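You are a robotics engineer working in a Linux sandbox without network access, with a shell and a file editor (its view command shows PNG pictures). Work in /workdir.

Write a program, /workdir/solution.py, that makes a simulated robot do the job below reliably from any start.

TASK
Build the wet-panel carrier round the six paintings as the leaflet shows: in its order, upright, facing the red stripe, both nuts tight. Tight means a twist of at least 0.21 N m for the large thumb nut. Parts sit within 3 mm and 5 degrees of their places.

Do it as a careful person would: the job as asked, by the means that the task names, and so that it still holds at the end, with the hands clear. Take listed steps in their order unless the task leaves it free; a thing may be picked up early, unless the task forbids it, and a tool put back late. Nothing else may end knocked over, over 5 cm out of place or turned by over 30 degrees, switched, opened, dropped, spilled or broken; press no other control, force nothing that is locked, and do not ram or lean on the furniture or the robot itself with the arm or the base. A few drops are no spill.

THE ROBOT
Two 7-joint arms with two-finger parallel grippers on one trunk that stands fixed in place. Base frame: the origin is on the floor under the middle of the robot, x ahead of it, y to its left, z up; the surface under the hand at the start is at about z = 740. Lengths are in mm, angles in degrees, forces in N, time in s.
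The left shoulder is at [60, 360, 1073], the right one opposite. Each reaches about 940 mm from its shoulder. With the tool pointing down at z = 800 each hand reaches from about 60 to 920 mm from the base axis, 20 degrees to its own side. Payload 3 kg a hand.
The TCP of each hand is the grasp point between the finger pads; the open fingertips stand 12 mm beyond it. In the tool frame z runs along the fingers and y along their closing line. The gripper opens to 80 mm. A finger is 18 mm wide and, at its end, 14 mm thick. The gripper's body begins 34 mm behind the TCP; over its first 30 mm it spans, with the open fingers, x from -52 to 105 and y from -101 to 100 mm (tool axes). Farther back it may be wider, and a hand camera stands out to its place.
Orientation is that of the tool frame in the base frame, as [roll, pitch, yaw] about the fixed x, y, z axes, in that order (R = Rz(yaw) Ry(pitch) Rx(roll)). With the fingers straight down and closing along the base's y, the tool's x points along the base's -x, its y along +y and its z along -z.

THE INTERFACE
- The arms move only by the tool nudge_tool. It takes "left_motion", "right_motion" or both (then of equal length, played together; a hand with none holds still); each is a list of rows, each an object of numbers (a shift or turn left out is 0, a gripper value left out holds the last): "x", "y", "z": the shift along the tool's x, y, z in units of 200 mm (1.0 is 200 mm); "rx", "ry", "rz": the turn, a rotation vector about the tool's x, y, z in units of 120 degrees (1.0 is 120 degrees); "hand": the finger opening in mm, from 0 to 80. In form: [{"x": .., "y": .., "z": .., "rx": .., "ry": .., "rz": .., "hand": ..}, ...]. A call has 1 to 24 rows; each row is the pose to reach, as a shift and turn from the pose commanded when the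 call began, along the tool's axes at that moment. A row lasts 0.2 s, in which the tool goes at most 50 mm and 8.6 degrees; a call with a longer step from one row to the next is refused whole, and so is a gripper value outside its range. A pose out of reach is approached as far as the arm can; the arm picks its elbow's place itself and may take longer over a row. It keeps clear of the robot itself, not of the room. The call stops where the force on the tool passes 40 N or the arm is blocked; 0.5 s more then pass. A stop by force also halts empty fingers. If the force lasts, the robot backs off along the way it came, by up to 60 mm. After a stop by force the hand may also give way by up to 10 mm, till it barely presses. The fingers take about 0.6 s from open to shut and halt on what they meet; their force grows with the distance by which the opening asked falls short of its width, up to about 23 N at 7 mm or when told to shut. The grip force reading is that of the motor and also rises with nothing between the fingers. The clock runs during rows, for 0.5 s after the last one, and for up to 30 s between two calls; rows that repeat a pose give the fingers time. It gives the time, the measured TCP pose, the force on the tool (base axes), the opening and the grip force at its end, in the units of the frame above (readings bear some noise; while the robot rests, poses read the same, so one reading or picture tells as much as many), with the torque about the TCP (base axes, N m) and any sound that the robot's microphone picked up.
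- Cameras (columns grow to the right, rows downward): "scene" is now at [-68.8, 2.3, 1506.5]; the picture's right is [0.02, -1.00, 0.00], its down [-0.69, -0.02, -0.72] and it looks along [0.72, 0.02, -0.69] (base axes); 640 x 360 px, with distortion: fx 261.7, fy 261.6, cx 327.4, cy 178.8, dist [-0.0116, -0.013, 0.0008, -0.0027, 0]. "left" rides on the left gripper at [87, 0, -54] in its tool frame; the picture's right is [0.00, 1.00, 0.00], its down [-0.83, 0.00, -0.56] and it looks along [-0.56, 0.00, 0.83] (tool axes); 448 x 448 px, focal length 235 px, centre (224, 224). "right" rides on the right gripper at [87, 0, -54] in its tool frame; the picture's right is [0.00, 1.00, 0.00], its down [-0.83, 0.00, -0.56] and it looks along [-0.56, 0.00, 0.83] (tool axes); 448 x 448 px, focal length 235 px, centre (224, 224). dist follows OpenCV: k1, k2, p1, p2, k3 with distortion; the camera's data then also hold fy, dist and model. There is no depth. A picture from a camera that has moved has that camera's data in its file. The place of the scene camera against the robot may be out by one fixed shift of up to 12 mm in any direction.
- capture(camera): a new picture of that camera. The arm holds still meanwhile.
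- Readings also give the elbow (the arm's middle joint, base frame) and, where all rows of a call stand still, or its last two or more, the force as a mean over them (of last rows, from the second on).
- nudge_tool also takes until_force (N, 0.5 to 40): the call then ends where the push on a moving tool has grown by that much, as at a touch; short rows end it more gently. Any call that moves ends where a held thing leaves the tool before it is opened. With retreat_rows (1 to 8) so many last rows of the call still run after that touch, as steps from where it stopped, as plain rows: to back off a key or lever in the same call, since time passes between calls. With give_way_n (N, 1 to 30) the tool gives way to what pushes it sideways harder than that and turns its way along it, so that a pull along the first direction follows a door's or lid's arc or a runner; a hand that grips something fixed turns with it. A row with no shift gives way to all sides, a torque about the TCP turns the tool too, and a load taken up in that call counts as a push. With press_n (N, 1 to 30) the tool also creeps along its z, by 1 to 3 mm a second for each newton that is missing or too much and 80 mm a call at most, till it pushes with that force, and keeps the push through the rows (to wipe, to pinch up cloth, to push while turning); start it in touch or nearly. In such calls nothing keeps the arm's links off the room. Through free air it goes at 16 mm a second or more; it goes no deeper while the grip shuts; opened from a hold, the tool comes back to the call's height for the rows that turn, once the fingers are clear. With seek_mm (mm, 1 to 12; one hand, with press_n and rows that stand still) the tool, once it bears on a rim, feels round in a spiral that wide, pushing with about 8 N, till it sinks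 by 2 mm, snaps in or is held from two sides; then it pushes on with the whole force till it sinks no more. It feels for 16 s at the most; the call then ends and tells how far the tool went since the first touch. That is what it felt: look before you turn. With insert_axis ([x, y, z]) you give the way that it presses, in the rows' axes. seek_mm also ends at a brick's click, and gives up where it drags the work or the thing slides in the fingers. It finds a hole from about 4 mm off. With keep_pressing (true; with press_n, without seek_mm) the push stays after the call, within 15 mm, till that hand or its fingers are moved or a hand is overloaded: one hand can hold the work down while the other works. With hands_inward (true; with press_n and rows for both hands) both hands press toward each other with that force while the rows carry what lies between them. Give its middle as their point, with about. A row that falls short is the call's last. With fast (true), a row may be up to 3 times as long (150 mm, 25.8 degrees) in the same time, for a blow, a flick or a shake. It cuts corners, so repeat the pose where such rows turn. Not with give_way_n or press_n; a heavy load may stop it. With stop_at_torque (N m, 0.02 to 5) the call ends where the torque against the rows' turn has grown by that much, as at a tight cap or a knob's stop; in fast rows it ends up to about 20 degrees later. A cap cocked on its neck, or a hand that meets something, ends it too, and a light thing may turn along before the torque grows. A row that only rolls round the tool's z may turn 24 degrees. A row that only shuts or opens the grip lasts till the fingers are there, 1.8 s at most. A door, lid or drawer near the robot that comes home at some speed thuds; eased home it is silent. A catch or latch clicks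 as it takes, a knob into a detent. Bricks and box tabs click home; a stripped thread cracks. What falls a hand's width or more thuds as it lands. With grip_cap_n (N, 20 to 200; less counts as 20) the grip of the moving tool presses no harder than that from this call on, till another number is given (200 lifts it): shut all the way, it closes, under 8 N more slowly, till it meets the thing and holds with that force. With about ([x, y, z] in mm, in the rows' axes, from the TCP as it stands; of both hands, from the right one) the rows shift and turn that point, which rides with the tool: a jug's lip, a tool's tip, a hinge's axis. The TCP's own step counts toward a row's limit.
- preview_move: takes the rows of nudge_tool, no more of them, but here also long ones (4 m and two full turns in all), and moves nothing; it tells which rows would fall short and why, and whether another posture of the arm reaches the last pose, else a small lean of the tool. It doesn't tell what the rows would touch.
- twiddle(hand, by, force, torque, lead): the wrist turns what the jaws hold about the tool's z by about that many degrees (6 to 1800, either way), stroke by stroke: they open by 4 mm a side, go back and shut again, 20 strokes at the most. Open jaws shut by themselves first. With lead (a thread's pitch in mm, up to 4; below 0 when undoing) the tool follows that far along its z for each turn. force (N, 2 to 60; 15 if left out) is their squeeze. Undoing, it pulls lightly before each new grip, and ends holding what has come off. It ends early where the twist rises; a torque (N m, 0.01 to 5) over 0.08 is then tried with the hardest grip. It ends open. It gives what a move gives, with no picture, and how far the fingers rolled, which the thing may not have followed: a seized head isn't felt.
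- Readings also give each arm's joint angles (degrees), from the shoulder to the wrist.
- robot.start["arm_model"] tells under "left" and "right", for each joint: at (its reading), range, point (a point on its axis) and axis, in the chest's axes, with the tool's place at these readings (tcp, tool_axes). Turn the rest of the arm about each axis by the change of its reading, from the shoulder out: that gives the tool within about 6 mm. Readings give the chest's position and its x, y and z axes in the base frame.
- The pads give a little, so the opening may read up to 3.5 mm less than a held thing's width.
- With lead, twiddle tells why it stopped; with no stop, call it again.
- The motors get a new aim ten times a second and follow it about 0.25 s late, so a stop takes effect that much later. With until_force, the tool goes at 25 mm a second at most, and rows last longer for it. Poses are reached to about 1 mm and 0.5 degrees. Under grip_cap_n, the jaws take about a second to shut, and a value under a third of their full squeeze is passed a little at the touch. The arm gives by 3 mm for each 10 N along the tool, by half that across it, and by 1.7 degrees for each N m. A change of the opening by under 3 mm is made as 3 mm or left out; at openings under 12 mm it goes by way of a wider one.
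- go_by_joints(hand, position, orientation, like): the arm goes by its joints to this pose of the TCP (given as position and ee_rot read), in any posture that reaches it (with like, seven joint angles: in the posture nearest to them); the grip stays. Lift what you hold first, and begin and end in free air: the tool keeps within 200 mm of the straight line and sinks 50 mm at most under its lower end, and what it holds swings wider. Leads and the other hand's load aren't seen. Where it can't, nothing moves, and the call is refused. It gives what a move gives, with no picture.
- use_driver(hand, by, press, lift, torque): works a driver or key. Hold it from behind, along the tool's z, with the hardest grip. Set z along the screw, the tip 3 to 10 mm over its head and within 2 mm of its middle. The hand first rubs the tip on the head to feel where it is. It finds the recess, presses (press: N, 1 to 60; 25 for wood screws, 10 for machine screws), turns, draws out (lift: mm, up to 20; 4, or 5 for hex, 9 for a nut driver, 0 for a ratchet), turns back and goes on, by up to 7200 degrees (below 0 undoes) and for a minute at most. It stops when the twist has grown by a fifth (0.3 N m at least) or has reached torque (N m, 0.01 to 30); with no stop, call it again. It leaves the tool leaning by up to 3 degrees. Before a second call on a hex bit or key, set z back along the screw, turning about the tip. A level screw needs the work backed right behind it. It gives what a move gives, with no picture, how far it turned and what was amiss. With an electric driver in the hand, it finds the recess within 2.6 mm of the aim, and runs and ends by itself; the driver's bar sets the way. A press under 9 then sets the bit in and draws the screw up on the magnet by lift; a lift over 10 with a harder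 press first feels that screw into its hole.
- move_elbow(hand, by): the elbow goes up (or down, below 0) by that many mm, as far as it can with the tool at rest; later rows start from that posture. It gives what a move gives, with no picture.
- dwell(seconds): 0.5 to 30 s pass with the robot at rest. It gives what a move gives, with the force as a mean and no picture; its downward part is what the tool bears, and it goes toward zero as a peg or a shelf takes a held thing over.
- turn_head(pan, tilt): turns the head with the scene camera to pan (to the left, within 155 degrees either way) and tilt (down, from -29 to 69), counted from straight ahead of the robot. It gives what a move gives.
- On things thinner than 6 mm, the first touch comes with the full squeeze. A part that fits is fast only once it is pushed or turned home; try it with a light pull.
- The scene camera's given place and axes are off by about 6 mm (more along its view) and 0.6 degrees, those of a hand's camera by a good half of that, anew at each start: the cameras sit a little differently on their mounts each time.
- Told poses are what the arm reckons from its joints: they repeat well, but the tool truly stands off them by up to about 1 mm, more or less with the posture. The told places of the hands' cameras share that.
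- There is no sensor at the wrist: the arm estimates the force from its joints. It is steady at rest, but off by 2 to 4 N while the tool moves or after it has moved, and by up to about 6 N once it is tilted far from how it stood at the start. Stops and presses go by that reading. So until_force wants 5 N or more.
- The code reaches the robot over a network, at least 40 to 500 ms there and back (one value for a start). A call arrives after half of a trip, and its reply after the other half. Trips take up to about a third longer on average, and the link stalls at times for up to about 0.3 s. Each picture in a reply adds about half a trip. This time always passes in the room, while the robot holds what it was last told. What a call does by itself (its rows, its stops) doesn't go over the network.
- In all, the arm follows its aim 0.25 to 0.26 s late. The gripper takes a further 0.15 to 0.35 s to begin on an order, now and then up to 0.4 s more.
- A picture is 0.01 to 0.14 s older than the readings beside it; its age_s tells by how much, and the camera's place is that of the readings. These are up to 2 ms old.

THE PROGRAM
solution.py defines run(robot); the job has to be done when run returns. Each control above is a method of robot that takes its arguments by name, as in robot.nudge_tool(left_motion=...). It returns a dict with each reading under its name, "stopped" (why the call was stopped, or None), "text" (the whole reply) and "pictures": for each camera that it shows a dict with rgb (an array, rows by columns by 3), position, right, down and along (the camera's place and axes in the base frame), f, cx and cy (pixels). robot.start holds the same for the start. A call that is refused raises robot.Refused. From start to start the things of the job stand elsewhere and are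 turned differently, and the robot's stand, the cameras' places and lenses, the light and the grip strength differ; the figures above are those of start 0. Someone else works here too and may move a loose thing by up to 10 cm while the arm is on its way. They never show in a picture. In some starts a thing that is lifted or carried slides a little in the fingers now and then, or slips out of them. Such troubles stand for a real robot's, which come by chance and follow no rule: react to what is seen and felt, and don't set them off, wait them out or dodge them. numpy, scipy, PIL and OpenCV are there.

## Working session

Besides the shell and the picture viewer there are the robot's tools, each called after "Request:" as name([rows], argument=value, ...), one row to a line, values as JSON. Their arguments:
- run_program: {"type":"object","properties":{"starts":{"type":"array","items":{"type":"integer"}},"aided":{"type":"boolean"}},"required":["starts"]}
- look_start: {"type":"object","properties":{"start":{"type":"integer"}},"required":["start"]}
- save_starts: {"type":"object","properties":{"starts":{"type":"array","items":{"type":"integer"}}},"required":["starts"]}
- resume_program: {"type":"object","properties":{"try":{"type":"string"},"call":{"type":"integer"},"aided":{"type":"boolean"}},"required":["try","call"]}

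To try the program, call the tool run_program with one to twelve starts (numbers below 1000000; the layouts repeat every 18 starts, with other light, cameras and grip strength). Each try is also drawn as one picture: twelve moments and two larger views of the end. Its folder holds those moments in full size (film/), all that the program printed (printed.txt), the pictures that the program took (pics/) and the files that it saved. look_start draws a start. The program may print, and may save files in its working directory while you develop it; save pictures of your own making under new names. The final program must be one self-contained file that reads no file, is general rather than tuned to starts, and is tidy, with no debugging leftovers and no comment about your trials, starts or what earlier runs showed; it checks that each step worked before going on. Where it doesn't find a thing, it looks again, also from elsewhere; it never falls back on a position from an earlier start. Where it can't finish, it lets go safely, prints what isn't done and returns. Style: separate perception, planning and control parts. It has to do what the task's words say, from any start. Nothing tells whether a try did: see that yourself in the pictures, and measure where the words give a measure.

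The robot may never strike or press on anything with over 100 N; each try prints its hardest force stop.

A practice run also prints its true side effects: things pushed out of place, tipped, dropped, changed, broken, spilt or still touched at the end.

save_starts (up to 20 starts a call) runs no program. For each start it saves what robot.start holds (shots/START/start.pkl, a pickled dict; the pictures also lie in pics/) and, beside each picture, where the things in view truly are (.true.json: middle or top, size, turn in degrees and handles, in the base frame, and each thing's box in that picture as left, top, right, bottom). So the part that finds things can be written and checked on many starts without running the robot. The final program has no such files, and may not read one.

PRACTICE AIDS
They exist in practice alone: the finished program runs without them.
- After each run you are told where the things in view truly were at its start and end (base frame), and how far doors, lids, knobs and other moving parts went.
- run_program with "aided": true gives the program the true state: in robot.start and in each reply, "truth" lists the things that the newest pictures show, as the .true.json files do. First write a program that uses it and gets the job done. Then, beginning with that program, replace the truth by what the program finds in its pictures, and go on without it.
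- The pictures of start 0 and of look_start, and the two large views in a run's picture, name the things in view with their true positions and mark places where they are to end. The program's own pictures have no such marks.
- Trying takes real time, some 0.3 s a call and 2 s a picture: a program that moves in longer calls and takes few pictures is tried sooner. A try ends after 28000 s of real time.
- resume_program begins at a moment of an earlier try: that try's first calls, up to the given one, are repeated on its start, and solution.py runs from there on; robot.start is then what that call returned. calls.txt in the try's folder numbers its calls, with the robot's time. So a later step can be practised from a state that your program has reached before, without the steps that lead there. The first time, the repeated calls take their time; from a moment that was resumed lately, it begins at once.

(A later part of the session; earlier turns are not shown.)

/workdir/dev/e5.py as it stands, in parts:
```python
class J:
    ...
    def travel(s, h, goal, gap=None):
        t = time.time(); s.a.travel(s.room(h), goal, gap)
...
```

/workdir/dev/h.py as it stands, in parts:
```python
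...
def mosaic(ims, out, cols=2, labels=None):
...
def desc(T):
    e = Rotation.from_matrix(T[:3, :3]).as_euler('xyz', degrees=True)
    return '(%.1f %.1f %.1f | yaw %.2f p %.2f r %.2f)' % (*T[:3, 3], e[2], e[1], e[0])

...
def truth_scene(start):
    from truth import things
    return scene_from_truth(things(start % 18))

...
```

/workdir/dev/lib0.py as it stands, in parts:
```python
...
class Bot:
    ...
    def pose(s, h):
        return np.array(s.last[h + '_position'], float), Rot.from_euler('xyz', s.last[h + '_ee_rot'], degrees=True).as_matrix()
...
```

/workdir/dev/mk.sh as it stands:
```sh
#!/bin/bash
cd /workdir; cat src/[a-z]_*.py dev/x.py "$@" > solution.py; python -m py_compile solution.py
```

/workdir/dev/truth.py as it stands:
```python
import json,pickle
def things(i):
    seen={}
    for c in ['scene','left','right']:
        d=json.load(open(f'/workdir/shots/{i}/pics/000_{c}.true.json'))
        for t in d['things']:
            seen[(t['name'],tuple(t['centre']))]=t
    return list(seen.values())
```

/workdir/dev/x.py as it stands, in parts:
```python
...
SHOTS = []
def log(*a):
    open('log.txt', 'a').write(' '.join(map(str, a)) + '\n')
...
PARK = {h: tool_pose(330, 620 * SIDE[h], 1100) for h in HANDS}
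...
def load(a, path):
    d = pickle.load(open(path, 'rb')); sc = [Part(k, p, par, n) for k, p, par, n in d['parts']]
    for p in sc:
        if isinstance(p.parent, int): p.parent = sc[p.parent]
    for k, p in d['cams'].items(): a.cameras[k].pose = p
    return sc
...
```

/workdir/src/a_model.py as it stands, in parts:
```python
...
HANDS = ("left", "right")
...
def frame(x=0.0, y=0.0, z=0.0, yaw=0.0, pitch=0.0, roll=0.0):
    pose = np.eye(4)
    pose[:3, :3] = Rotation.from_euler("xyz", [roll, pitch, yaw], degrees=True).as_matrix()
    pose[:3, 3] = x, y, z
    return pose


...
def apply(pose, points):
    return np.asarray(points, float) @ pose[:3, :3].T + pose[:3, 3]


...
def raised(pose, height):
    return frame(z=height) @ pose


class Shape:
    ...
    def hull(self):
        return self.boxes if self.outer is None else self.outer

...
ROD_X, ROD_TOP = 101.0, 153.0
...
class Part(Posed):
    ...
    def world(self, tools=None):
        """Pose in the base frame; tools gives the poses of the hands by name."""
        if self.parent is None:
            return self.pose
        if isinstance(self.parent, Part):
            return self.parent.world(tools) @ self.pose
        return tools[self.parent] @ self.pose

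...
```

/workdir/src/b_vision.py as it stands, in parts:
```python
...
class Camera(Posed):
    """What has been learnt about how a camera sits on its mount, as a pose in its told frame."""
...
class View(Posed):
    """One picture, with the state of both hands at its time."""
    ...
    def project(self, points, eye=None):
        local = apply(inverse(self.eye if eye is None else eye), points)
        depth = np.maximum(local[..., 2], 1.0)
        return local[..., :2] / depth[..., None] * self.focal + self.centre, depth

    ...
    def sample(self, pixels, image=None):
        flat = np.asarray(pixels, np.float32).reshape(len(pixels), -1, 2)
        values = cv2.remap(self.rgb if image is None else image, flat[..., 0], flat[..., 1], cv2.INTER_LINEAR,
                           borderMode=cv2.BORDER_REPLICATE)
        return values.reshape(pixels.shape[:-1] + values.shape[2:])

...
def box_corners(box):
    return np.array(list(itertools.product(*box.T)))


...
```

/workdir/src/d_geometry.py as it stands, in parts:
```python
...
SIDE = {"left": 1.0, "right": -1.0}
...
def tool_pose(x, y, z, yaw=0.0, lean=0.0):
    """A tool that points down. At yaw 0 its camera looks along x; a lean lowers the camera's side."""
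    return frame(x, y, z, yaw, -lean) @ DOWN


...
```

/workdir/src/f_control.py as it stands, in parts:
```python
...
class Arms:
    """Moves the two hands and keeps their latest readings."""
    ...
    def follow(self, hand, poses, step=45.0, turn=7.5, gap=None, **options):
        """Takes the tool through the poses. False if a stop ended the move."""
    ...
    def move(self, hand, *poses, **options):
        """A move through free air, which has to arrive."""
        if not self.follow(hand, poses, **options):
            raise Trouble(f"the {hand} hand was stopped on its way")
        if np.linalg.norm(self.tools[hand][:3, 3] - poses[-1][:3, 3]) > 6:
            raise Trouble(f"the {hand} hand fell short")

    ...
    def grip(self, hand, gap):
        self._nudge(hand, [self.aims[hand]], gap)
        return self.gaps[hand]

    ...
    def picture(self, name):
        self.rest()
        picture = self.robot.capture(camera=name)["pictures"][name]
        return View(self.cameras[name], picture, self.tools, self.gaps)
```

View /workdir/tmp/a.png

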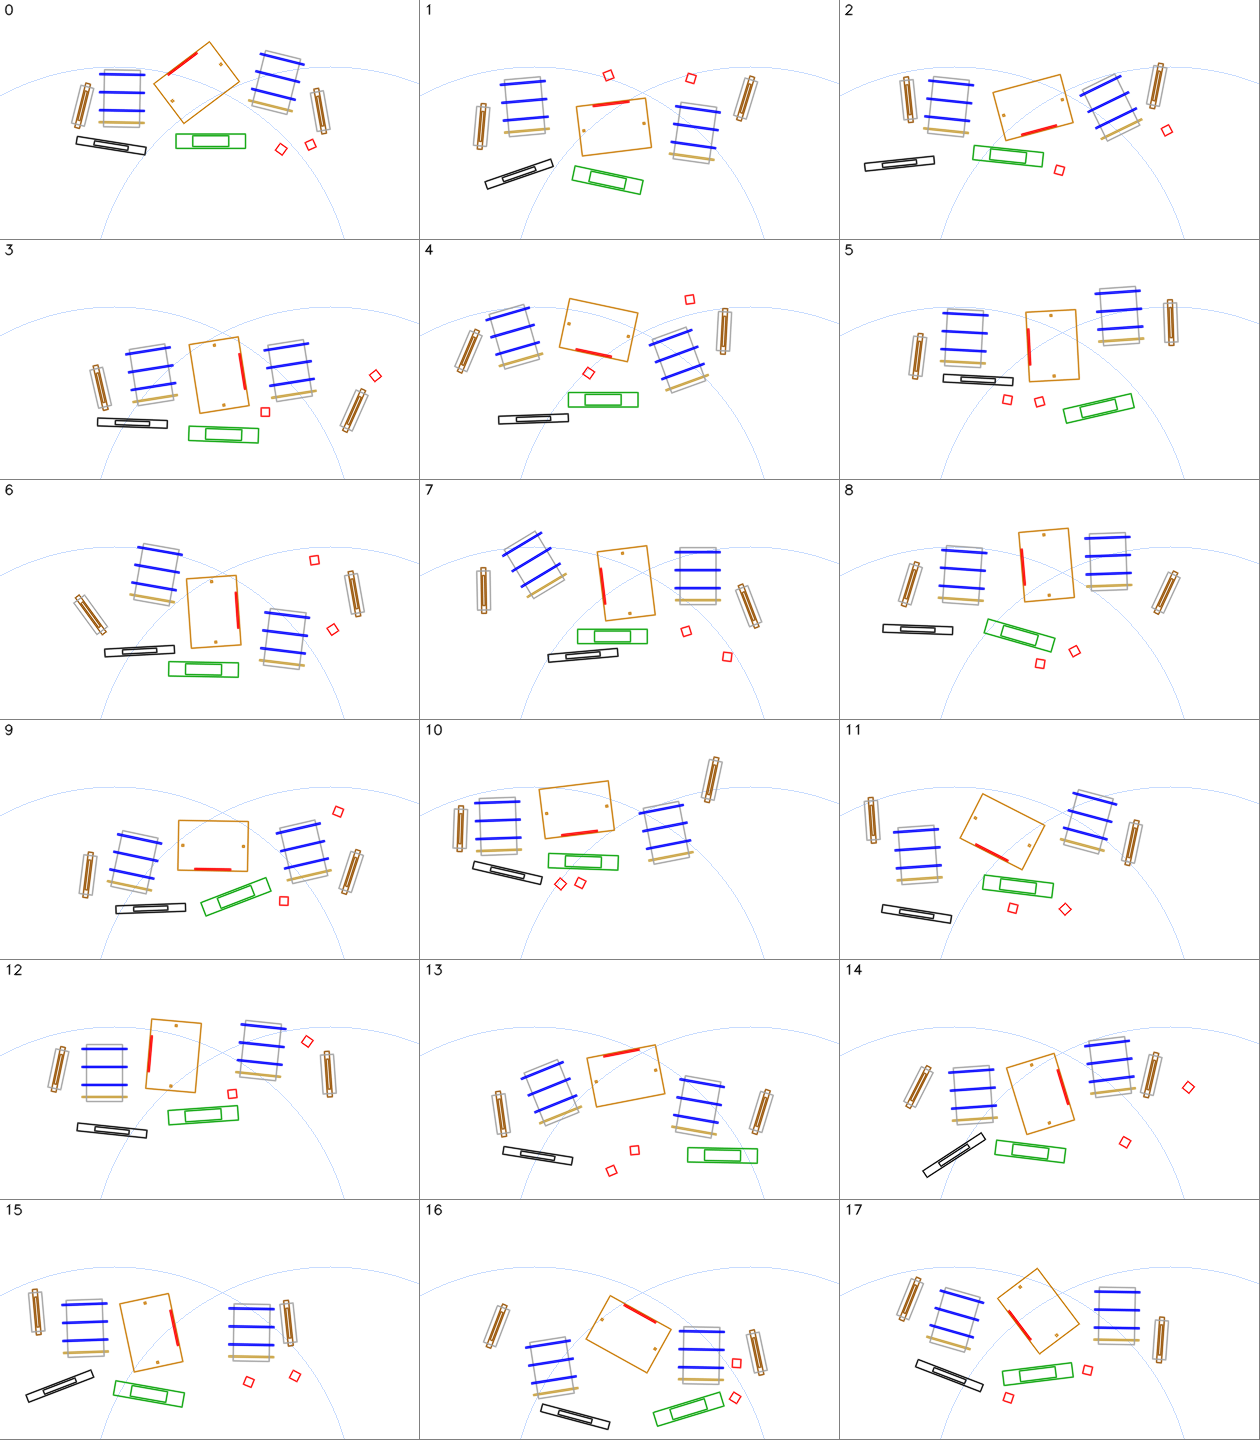

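```bash
cd /workdir/dev && cat > t14.py <<'E'
from h import *
import collections, json
from truth import things
c=collections.Counter()
for i in range(18):
    for t in things(i): c[t['name'],tuple(t['size'])]+=1
print(c)
ims=[]
k=0.3
for i in range(18):
    st=pickle.load(open(f'../shots/{i}/start.pkl','rb'))
    v=View(Camera('scene'),st['pictures']['scene'],{h:frame(0,0,3000) for h in HANDS},{h:80 for h in HANDS})
    r,cc=np.mgrid[0:int(900*k),0:int(1400*k)]
    P=np.stack([1130-r/k,740-cc/k,np.full(r.shape,740.)],-1)
    px,_=v.project(P); im=v.sample(px).clip(0,255).astype(np.uint8).copy()
    f=lambda P: np.c_[(740 - P[:, 1]) * k, (1130 - P[:, 0]) * k]
    pts=np.vstack([apply(p.world(),box_corners(p.shape.hull[0])) for p in truth_scene(i)])
    cv2.polylines(im,[cv2.convexHull(f(pts).astype(np.int32))],True,(255,0,255),1)
    for x in (400,500,600): cv2.line(im,(0,int((1130-x)*k)),(12,int((1130-x)*k)),(0,255,255),1)
    ims.append(im)
mosaic(ims,'../tmp/a.png',3,labels=list(range(18)))
E
python t14.py
```

```text
Counter({('landscape painting', (150.0, 4.0, 100.0)): 108, ('grooved end wall', (16.0, 152.0, 117.0)): 36, ('plywood guard', (150.0, 4.0, 36.0)): 36, ('large thumb nut', (28.0, 28.0, 14.0)): 36, ('carrier floor', (232.0, 166.0, 153.0)): 18, ('clamping bar', (232.0, 48.0, 12.0)): 18, ('carrying handle', (232.0, 26.0, 55.0)): 18, ('slotted drying block', (120.0, 190.0, 20.0)): 15, ('mortised block', (44.0, 130.0, 16.0)): 3})
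```

View /workdir/tmp/a.png

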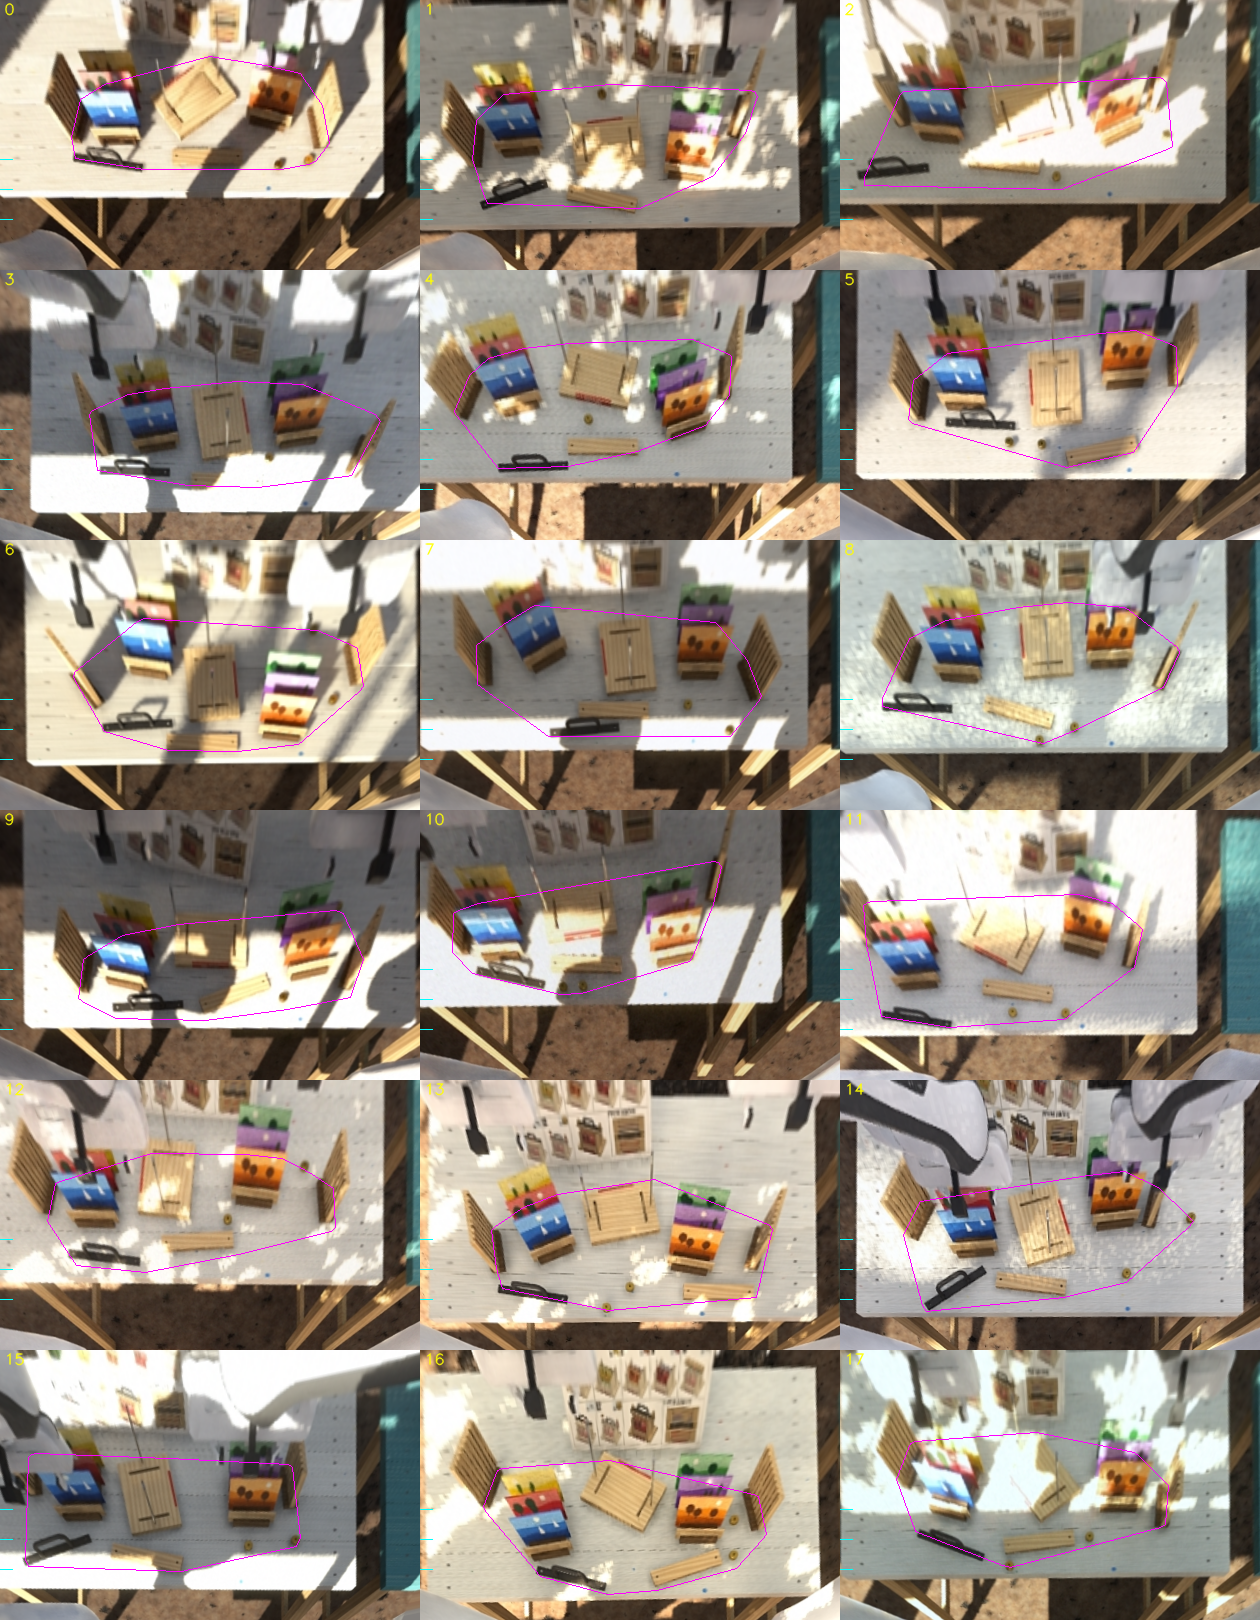

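```bash
cd /workdir && cat > dev/e14.py <<'E'
def test(robot):
    a = Arms(robot); sc = truth_scene(13); j = J(a, sc)
    for h in HANDS: a.move(h, raised(a.tools[h], 1080 - a.tools[h][2, 3]), PARK[h])
    def say(h, tag, name):
        a.picture(h); log('Y', tag, desc(a.tools[h]), a.forces[h], a.gaps[h], [(t['centre'], t['yaw'], t['tilt']) for t in SHOTS[-1][2]['truth'] if name in t['name']])
    h = 'left'
    rod = apply(j.floor.pose, (ROD_X, 0, ROD_TOP - 12)); P = lambda dx, dy, yaw: tool_pose(rod[0] + dx, rod[1] + dy, rod[2], yaw)
    j.travel(h, raised(P(0, 0, 100), 50), 36); a.move(h, P(0, 0, 100), step=15); a.grip(h, 0); say(h, 'held', 'floor')
    for d in ((-40, 0, 100), (-40, 0, 80), (-40, -30, 80), (-40, -30, 110), (0, 0, 110)):
        log('Y', a.follow(h, [P(*d)], step=8, turn=3)); say(h, d, 'floor')
    a.move(h, raised(a.aims[h], 4)); say(h, 'up4', 'floor')
    a.follow(h, [raised(P(-40, 0, 110), 4)], step=8); say(h, 'up4 -40', 'floor')
    a.move(h, raised(a.aims[h], -4)); a.grip(h, 36); say(h, 'open', 'floor'); a.move(h, raised(a.aims[h], 60)); j.travel(h, PARK[h])
    h = 'right'
    p = sorted([p for p in sc if p.kind == 'painting' and p.pose[1, 3] < 0], key=lambda p: p.pose[0, 3])[1]
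    G = p.pose @ frame(yaw=180) @ tool_pose(0, 0, 96)
    j.travel(h, raised(G, 40), 24); say(h, 'over', ''); a.move(h, G, step=10); a.grip(h, 0)
    for d in ((-20, 0), (-40, 0), (-40, -30), (0, 0)):
        log('Y', a.follow(h, [frame(*d) @ G], step=5)); say(h, d, 'paint')
    a.grip(h, 24); a.move(h, raised(a.aims[h], 40)); say(h, 'over', '')
E
dev/mk.sh dev/e14.py
```

```text
(no output)
```

Request:
run_program(starts=[13], aided=true)

```text
start 13: the program crashed; ended at 0 s after 0 calls; force stops 0; side effects: none; picture: runs/031_start13/film.png
truly, at the start (base frame, mm): carrier floor middle [695.0, 55.0, 816.0], turned 101.0 degrees; grooved end wall middle [568.0, 471.0, 805.0], turned -82.0 degrees; plywood guard middle [565.0, 273.0, 763.0], turned -68.0 degrees; grooved end wall middle [575.0, -396.0, 805.0], turned 73.0 degrees; plywood guard middle [513.0, -172.0, 763.0], turned -100.0 degrees; landscape painting middle [611.0, -189.0, 795.0], turned -100.0 degrees; landscape painting middle [602.0, 289.0, 795.0], turned -68.0 degrees; landscape painting middle [671.0, -199.0, 795.0], turned -100.0 degrees; landscape painting middle [713.0, 334.0, 795.0], turned -68.0 degrees; landscape painting middle [552.0, -178.0, 795.0], turned -100.0 degrees; landscape painting middle [658.0, 311.0, 795.0], turned -68.0 degrees; clamping bar middle [430.0, -267.0, 746.0], turned 89.0 degrees; carrying handle middle [429.0, 349.0, 767.0], turned -99.0 degrees; large thumb nut middle [379.0, 103.0, 747.0], turned 23.0 degrees; large thumb nut middle [447.0, 26.0, 747.0], turned 95.0 degrees; slotted drying block middle [639.0, 304.0, 750.0], turned -68.0 degrees
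truly, at the end (base frame, mm): carrier floor middle [695.0, 55.0, 816.0], turned 101.0 degrees; grooved end wall middle [568.0, 471.0, 805.0], turned -82.0 degrees; plywood guard middle [565.0, 273.0, 763.0], turned -68.0 degrees; grooved end wall middle [575.0, -396.0, 805.0], turned 73.0 degrees; plywood guard middle [513.0, -172.0, 763.0], turned -100.0 degrees; landscape painting middle [611.0, -189.0, 795.0], turned -100.0 degrees; landscape painting middle [602.0, 289.0, 795.0], turned -68.0 degrees; landscape painting middle [671.0, -199.0, 795.0], turned -100.0 degrees; landscape painting middle [713.0, 334.0, 795.0], turned -68.0 degrees; landscape painting middle [552.0, -178.0, 795.0], turned -100.0 degrees; landscape painting middle [658.0, 311.0, 795.0], turned -68.0 degrees; clamping bar middle [430.0, -267.0, 746.0], turned 89.0 degrees; carrying handle middle [429.0, 349.0, 767.0], turned -99.0 degrees; large thumb nut middle [379.0, 103.0, 747.0], turned 23.0 degrees; large thumb nut middle [447.0, 26.0, 747.0], turned 95.0 degrees; slotted drying block middle [639.0, 304.0, 750.0], turned -68.0 degrees
Traceback (most recent call last):
  File "solution.py", line 980, in run
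    try: test(Spy(robot))
         ~~~~^^^^^^^^^^^^
  File "solution.py", line 984, in test
    a = Arms(robot); sc = truth_scene(13); j = J(a, sc)
                                               ^
NameError: name 'J' is not defined
```

```bash
cd /workdir && dev/mk.sh dev/e5.py dev/e14.py
```

```text
(no output)
```

Request:
run_program(starts=[13], aided=true)

```text
start 13: the program ran to its end; ended at 73 s after 58 calls; force stops 0; side effects: none; picture: runs/032_start13/film.png
truly, at the start (base frame, mm): carrier floor middle [695.0, 55.0, 816.0], turned 101.0 degrees; grooved end wall middle [568.0, 471.0, 805.0], turned -82.0 degrees; plywood guard middle [565.0, 273.0, 763.0], turned -68.0 degrees; grooved end wall middle [575.0, -396.0, 805.0], turned 73.0 degrees; plywood guard middle [513.0, -172.0, 763.0], turned -100.0 degrees; landscape painting middle [611.0, -189.0, 795.0], turned -100.0 degrees; landscape painting middle [602.0, 289.0, 795.0], turned -68.0 degrees; landscape painting middle [671.0, -199.0, 795.0], turned -100.0 degrees; landscape painting middle [713.0, 334.0, 795.0], turned -68.0 degrees; landscape painting middle [552.0, -178.0, 795.0], turned -100.0 degrees; landscape painting middle [658.0, 311.0, 795.0], turned -68.0 degrees; clamping bar middle [430.0, -267.0, 746.0], turned 89.0 degrees; carrying handle middle [429.0, 349.0, 767.0], turned -99.0 degrees; large thumb nut middle [379.0, 103.0, 747.0], turned 23.0 degrees; large thumb nut middle [447.0, 26.0, 747.0], turned 95.0 degrees; slotted drying block middle [639.0, 304.0, 750.0], turned -68.0 degrees
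truly, at the end (base frame, mm): carrier floor middle [663.0, 61.0, 816.0], turned 106.0 degrees; grooved end wall middle [568.0, 471.0, 805.0], turned -82.0 degrees; plywood guard middle [565.0, 273.0, 763.0], turned -68.0 degrees; grooved end wall middle [575.0, -396.0, 805.0], turned 73.0 degrees; plywood guard middle [512.0, -162.0, 763.0], turned -100.0 degrees; landscape painting middle [607.0, -187.0, 795.0], turned -100.0 degrees; landscape painting middle [602.0, 289.0, 795.0], turned -68.0 degrees; landscape painting middle [670.0, -190.0, 795.0], turned -100.0 degrees; landscape painting middle [713.0, 334.0, 795.0], turned -68.0 degrees; landscape painting middle [552.0, -169.0, 795.0], turned -100.0 degrees; landscape painting middle [658.0, 311.0, 795.0], turned -68.0 degrees; clamping bar middle [426.0, -268.0, 746.0], turned 91.0 degrees; carrying handle middle [429.0, 349.0, 767.0], turned -99.0 degrees; large thumb nut middle [379.0, 103.0, 747.0], turned 23.0 degrees; large thumb nut middle [447.0, 26.0, 747.0], turned 95.0 degrees; slotted drying block middle [591.0, -176.0, 750.0], turned -100.0 degrees
```

```bash
cd /workdir && grep '^Y' runs/032_start13/log.txt | cut -c1-330
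```

```text
Y held (675.40 153.90 880.80 | yaw -80.10 p -0.10 r 180.00) [-1.   1.3 -0.7] 5.7 [([695.0, 55.0, 816.0], 101.0, 0)]
Y True
Y (-40, 0, 100) (635.50 154.20 880.40 | yaw -80.20 p 0.00 r 180.00) [ 3.3 -0.2 -0.1] 5.4 [([669.0, 59.0, 817.0], 110.0, 0)]
Y True
Y (-40, 0, 80) (636.30 154.90 881.30 | yaw -99.90 p 0.00 r 179.90) [ 1.4  0.9 -1.3] 5.7 [([669.0, 59.0, 817.0], 109.0, 0)]
Y True
Y (-40, -30, 80) (636.10 124.70 881.70 | yaw -99.90 p 0.10 r 179.90) [-1.4  2.8 -0.5] 5.7 [([669.0, 30.0, 817.0], 110.0, 0)]
Y True
Y (-40, -30, 110) (636.20 124.40 881.90 | yaw -70.20 p -0.20 r -179.90) [ 0.   2.  -1.4] 5.7 [([670.0, 30.0, 817.0], 110.0, 0)]
Y True
Y (0, 0, 110) (676.10 154.30 881.00 | yaw -69.90 p -0.10 r -179.90) [ 0.3  0.3 -1.3] 5.4 [([692.0, 54.0, 817.0], 99.0, 0)]
Y up4 (676.40 154.60 884.90 | yaw -69.80 p 0.30 r -179.80) [ 0.3  0.4 -5.5] 5.4 [([691.0, 56.0, 819.0], 99.0, 1)]
Y up4 -40 (635.80 154.50 886.30 | yaw -69.80 p 0.00 r -179.90) [ 0.5  1.4 -2.4] 5.7 [([663.0, 59.0, 820.0], 106.0, 2)]
Y open (636.20 155.40 882.80 | yaw -69.80 p 0.10 r -179.70) [ 0.1  0.  -0.7] 35.7 [([663.0, 61.0, 816.0], 106.0, 0)]
Y over (610.70 -189.30 881.30 | yaw -100.20 p -0.10 r -179.90) [-0.4 -0.2  0.8] 24.0 [([663.0, 61.0, 816.0], 106.0, 0), ([568.0, 471.0, 805.0], -82.0, 0), ([565.0, 273.0, 763.0], -68.0, 0), ([575.0, -396.0, 805.0], 73.0, 0), ([513.0, -172.0, 763.0], -100.0, 0), ([611.0, -189.0, 795.0], -100.0, 0), ([602.0, 289.0, 795.0], -68.0, 
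Y True
Y (-20, 0) (591.20 -189.40 841.00 | yaw -100.20 p -0.10 r -179.80) [ 0.7 -0.3  0.5] 3.3 [([592.0, -189.0, 795.0], -100.0, 1), ([602.0, 289.0, 795.0], -68.0, 0), ([652.0, -199.0, 795.0], -100.0, 0), ([713.0, 334.0, 795.0], -68.0, 0), ([534.0, -178.0, 795.0], -100.0, 0), ([658.0, 311.0, 795.0], -68.0, 0)]
Y True
Y (-40, 0) (571.70 -189.20 841.00 | yaw -100.20 p 0.00 r -179.70) [2.7 0.7 0.4] 3.3 [([572.0, -189.0, 795.0], -100.0, 1), ([602.0, 289.0, 795.0], -68.0, 0), ([633.0, -198.0, 795.0], -100.0, 0), ([713.0, 334.0, 795.0], -68.0, 0), ([515.0, -176.0, 795.0], -100.0, 0), ([658.0, 311.0, 795.0], -68.0, 0)]
Y True
Y (-40, -30) (570.70 -218.70 841.10 | yaw -100.20 p -0.10 r -180.00) [-1.1  0.6  0.2] 3.3 [([570.0, -218.0, 795.0], -100.0, 0), ([602.0, 289.0, 795.0], -68.0, 0), ([634.0, -199.0, 795.0], -100.0, 0), ([713.0, 334.0, 795.0], -68.0, 0), ([516.0, -178.0, 795.0], -100.0, 0), ([658.0, 311.0, 795.0], -68.0, 0)]
Y True
Y (0, 0) (610.80 -188.70 841.10 | yaw -100.10 p -0.10 r -180.00) [-2.1  0.4  1.1] 3.3 [([610.0, -188.0, 795.0], -100.0, 1), ([602.0, 289.0, 795.0], -68.0, 0), ([670.0, -190.0, 795.0], -100.0, 0), ([713.0, 334.0, 795.0], -68.0, 0), ([552.0, -169.0, 795.0], -100.0, 0), ([658.0, 311.0, 795.0], -68.0, 0)]
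Y over (611.20 -188.60 881.10 | yaw -100.10 p -0.10 r -180.00) [ 0.2  0.8 -0.2] 24.3 [([663.0, 61.0, 816.0], 106.0, 0), ([568.0, 471.0, 805.0], -82.0, 0), ([565.0, 273.0, 763.0], -68.0, 0), ([575.0, -396.0, 805.0], 73.0, 0), ([512.0, -162.0, 763.0], -100.0, 0), ([607.0, -187.0, 795.0], -100.0, 3), ([602.0, 289.0, 795.0], -68.0, 
```

```bash
cd /workdir && cat dev/e7.py dev/e9.py && cat > dev/e15.py <<'E'
def test(robot):
    a = Arms(robot)
    for h in HANDS: a.move(h, raised(a.tools[h], 1080 - a.tools[h][2, 3]), PARK[h])
    a.picture('scene')
    for h in HANDS:
        s = SIDE[h]
        for x, y, z, yaw, lean in ((470,470,1080,0,-15),(700,520,1080,-60,-15),(720,250,1080,-80,-15),(470,120,1080,-20,-15),(640,130,1080,70,-15)):
            a.move(h, tool_pose(x, y * s + 50, z, yaw * s, lean)); a.picture(h)
        a.move(h, PARK[h])
E
dev/mk.sh dev/e15.py
```

```text
def test(robot):
    a = Arms(robot); sc = load(a, '/workdir/runs/017_start3/s4.pkl'); j = J(a, sc)
    g = [p for p in sc if p.parent == 'left'][0]; h, o = 'left', 'right'
    flip = None
    for f in (0, 180):
        t = j.groove(7) @ frame(0, 9, 0, f) @ inverse(g.pose); log(f, reach_left(h, t), j.room(h).spare(raised(t, 10)))
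    flip = frame(yaw=max((0, 180), key=lambda f: reach_left(h, j.groove(7) @ frame(0, 9, 0, f) @ inverse(g.pose))))
    goal = lambda up, dx=0, dy=0: j.groove(7) @ frame(dx, dy, up) @ flip @ inverse(g.pose)
    j.watch(o, j.groove(7)[:3, 3], [yaw_of(j.floor.pose) + 90, yaw_of(j.floor.pose) - 90], [goal(10), goal(0)])
    j.travel(h, goal(15, 0, 9)); j.fit(g, [h, o], True)
    a.move(h, goal(4, 0, 9)); a.feel(h, goal(-1, 0, 9), 6, 1.5)
    a.grip(h, 13); g.attach(j.floor, a.tools); g.pose = inverse(j.floor.pose) @ j.groove(7) @ frame(0, 9, 0) @ flip
    a.picture(o)
    G = frame(yaw=180) @ tool_pose(0, 0, 33, 0, -20)
    a.move(h, g.world() @ G, step=15, turn=4); a.picture(o)
    a.grip(h, 0); g.attach(h, a.tools); a.move(h, raised(a.aims[h], 6), goal(6), step=10)
    j.fit(g, [h, o], True); dump(a, sc, 's5')
    rel = lambda: desc(inverse(j.groove(7) @ flip) @ g.world(a.tools))
    for dx, dy in ((0, 0), (.6, 0), (-.6, 0), (1.2, 0), (-1.2, 0), (0, 1), (0, -1), (1.8, 0), (-1.8, 0)):
        a.settle(h, goal(2, dx, dy), apply(g.pose, (0, 0, 0)), 0.25, 6); log('TRY', dx, dy, rel())
        met = a.feel(h, raised(a.aims[h], -8), 8, 1.5); before = g.pose.copy()
        j.fit(g, [o], True); log('  RESULT', met, rel(), a.forces[h], 'moved', to_twist(inverse(before) @ g.pose))
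        a.move(h, raised(a.aims[h], 16), step=8); a.move(h, goal(5))
def test(robot):
    a = Arms(robot); sc = load(a, '/workdir/runs/019_start3/s6.pkl'); j = J(a, sc); s = j
    h, o = 'left', 'right'; a.move(o, frame(8, -60, 0) @ a.aims[o])
    p = [q for q in kind(sc, 'painting', lambda p: p.pose[0, 3]) if q.pose[1, 3] > 0][0]
    G = frame(yaw=180) @ tool_pose(0, 0, 96, 0)
    if reach_left(h, p.pose @ G) < 0: G = tool_pose(0, 0, 96)
    j.pick(h, p, G, 24, 22); own(j, h, p, 'lifted')
    goal = lambda f: j.groove(2) @ frame(0, 0, 20, f) @ inverse(p.pose)
    f = max((0, 180), key=lambda f: reach_left(h, goal(f)))
    j.travel(h, goal(f)); own(j, h, p, 'arrived'); dump(a, sc, 's7')
    part = p; k = 2; flip = frame(yaw=f); near = np.sign(apply(inverse(part.pose), CAMERA_MOUNT[:3, 3])[0])
    for ex, ey, yw in ((0, 0, 0), (2, 0, 0), (-2, 0, 0), (0, .8, 0), (0, -.8, 0), (0, 1.4, 0), (0, -1.4, 0), (0, 0, 1.2), (0, 0, -1.2), (0, 2.2, 0), (0, 0, 2)):
        log('=========== TRY', ex, ey, yw)
        def goal(up, dx, tilt):
            return s.groove(k) @ flip @ frame(near * (75 + dx + ex), ey, up, yw) @ frame(pitch=near * tilt) @ frame(-near * 75) @ inverse(part.pose)
        corner = lambda: apply(part.pose, (near * 75, 0, 0))
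        a.move(h, goal(5, -2.3, 3.5), step=15); own(s, h, part, 'above')
        a.settle(h, goal(2.5, -2.3, 3.5), corner(), 0.3, 5); log('at', desc(inverse(s.groove(k) @ flip) @ part.world(a.tools) @ frame(near * 75)))
        log('met', a.feel(h, raised(a.aims[h], -8), 7, 1.5))
        log('met', not a.follow(h, [goal(-5.5, 1.2, 3.5), goal(-5.5, 1.2, 0)], step=1.5, turn=.7, until_force=7)); own(s, h, part, 'level'); a.picture(o); tr(a, 'painting')
        a.move(h, raised(a.aims[h], 14), step=8)
```

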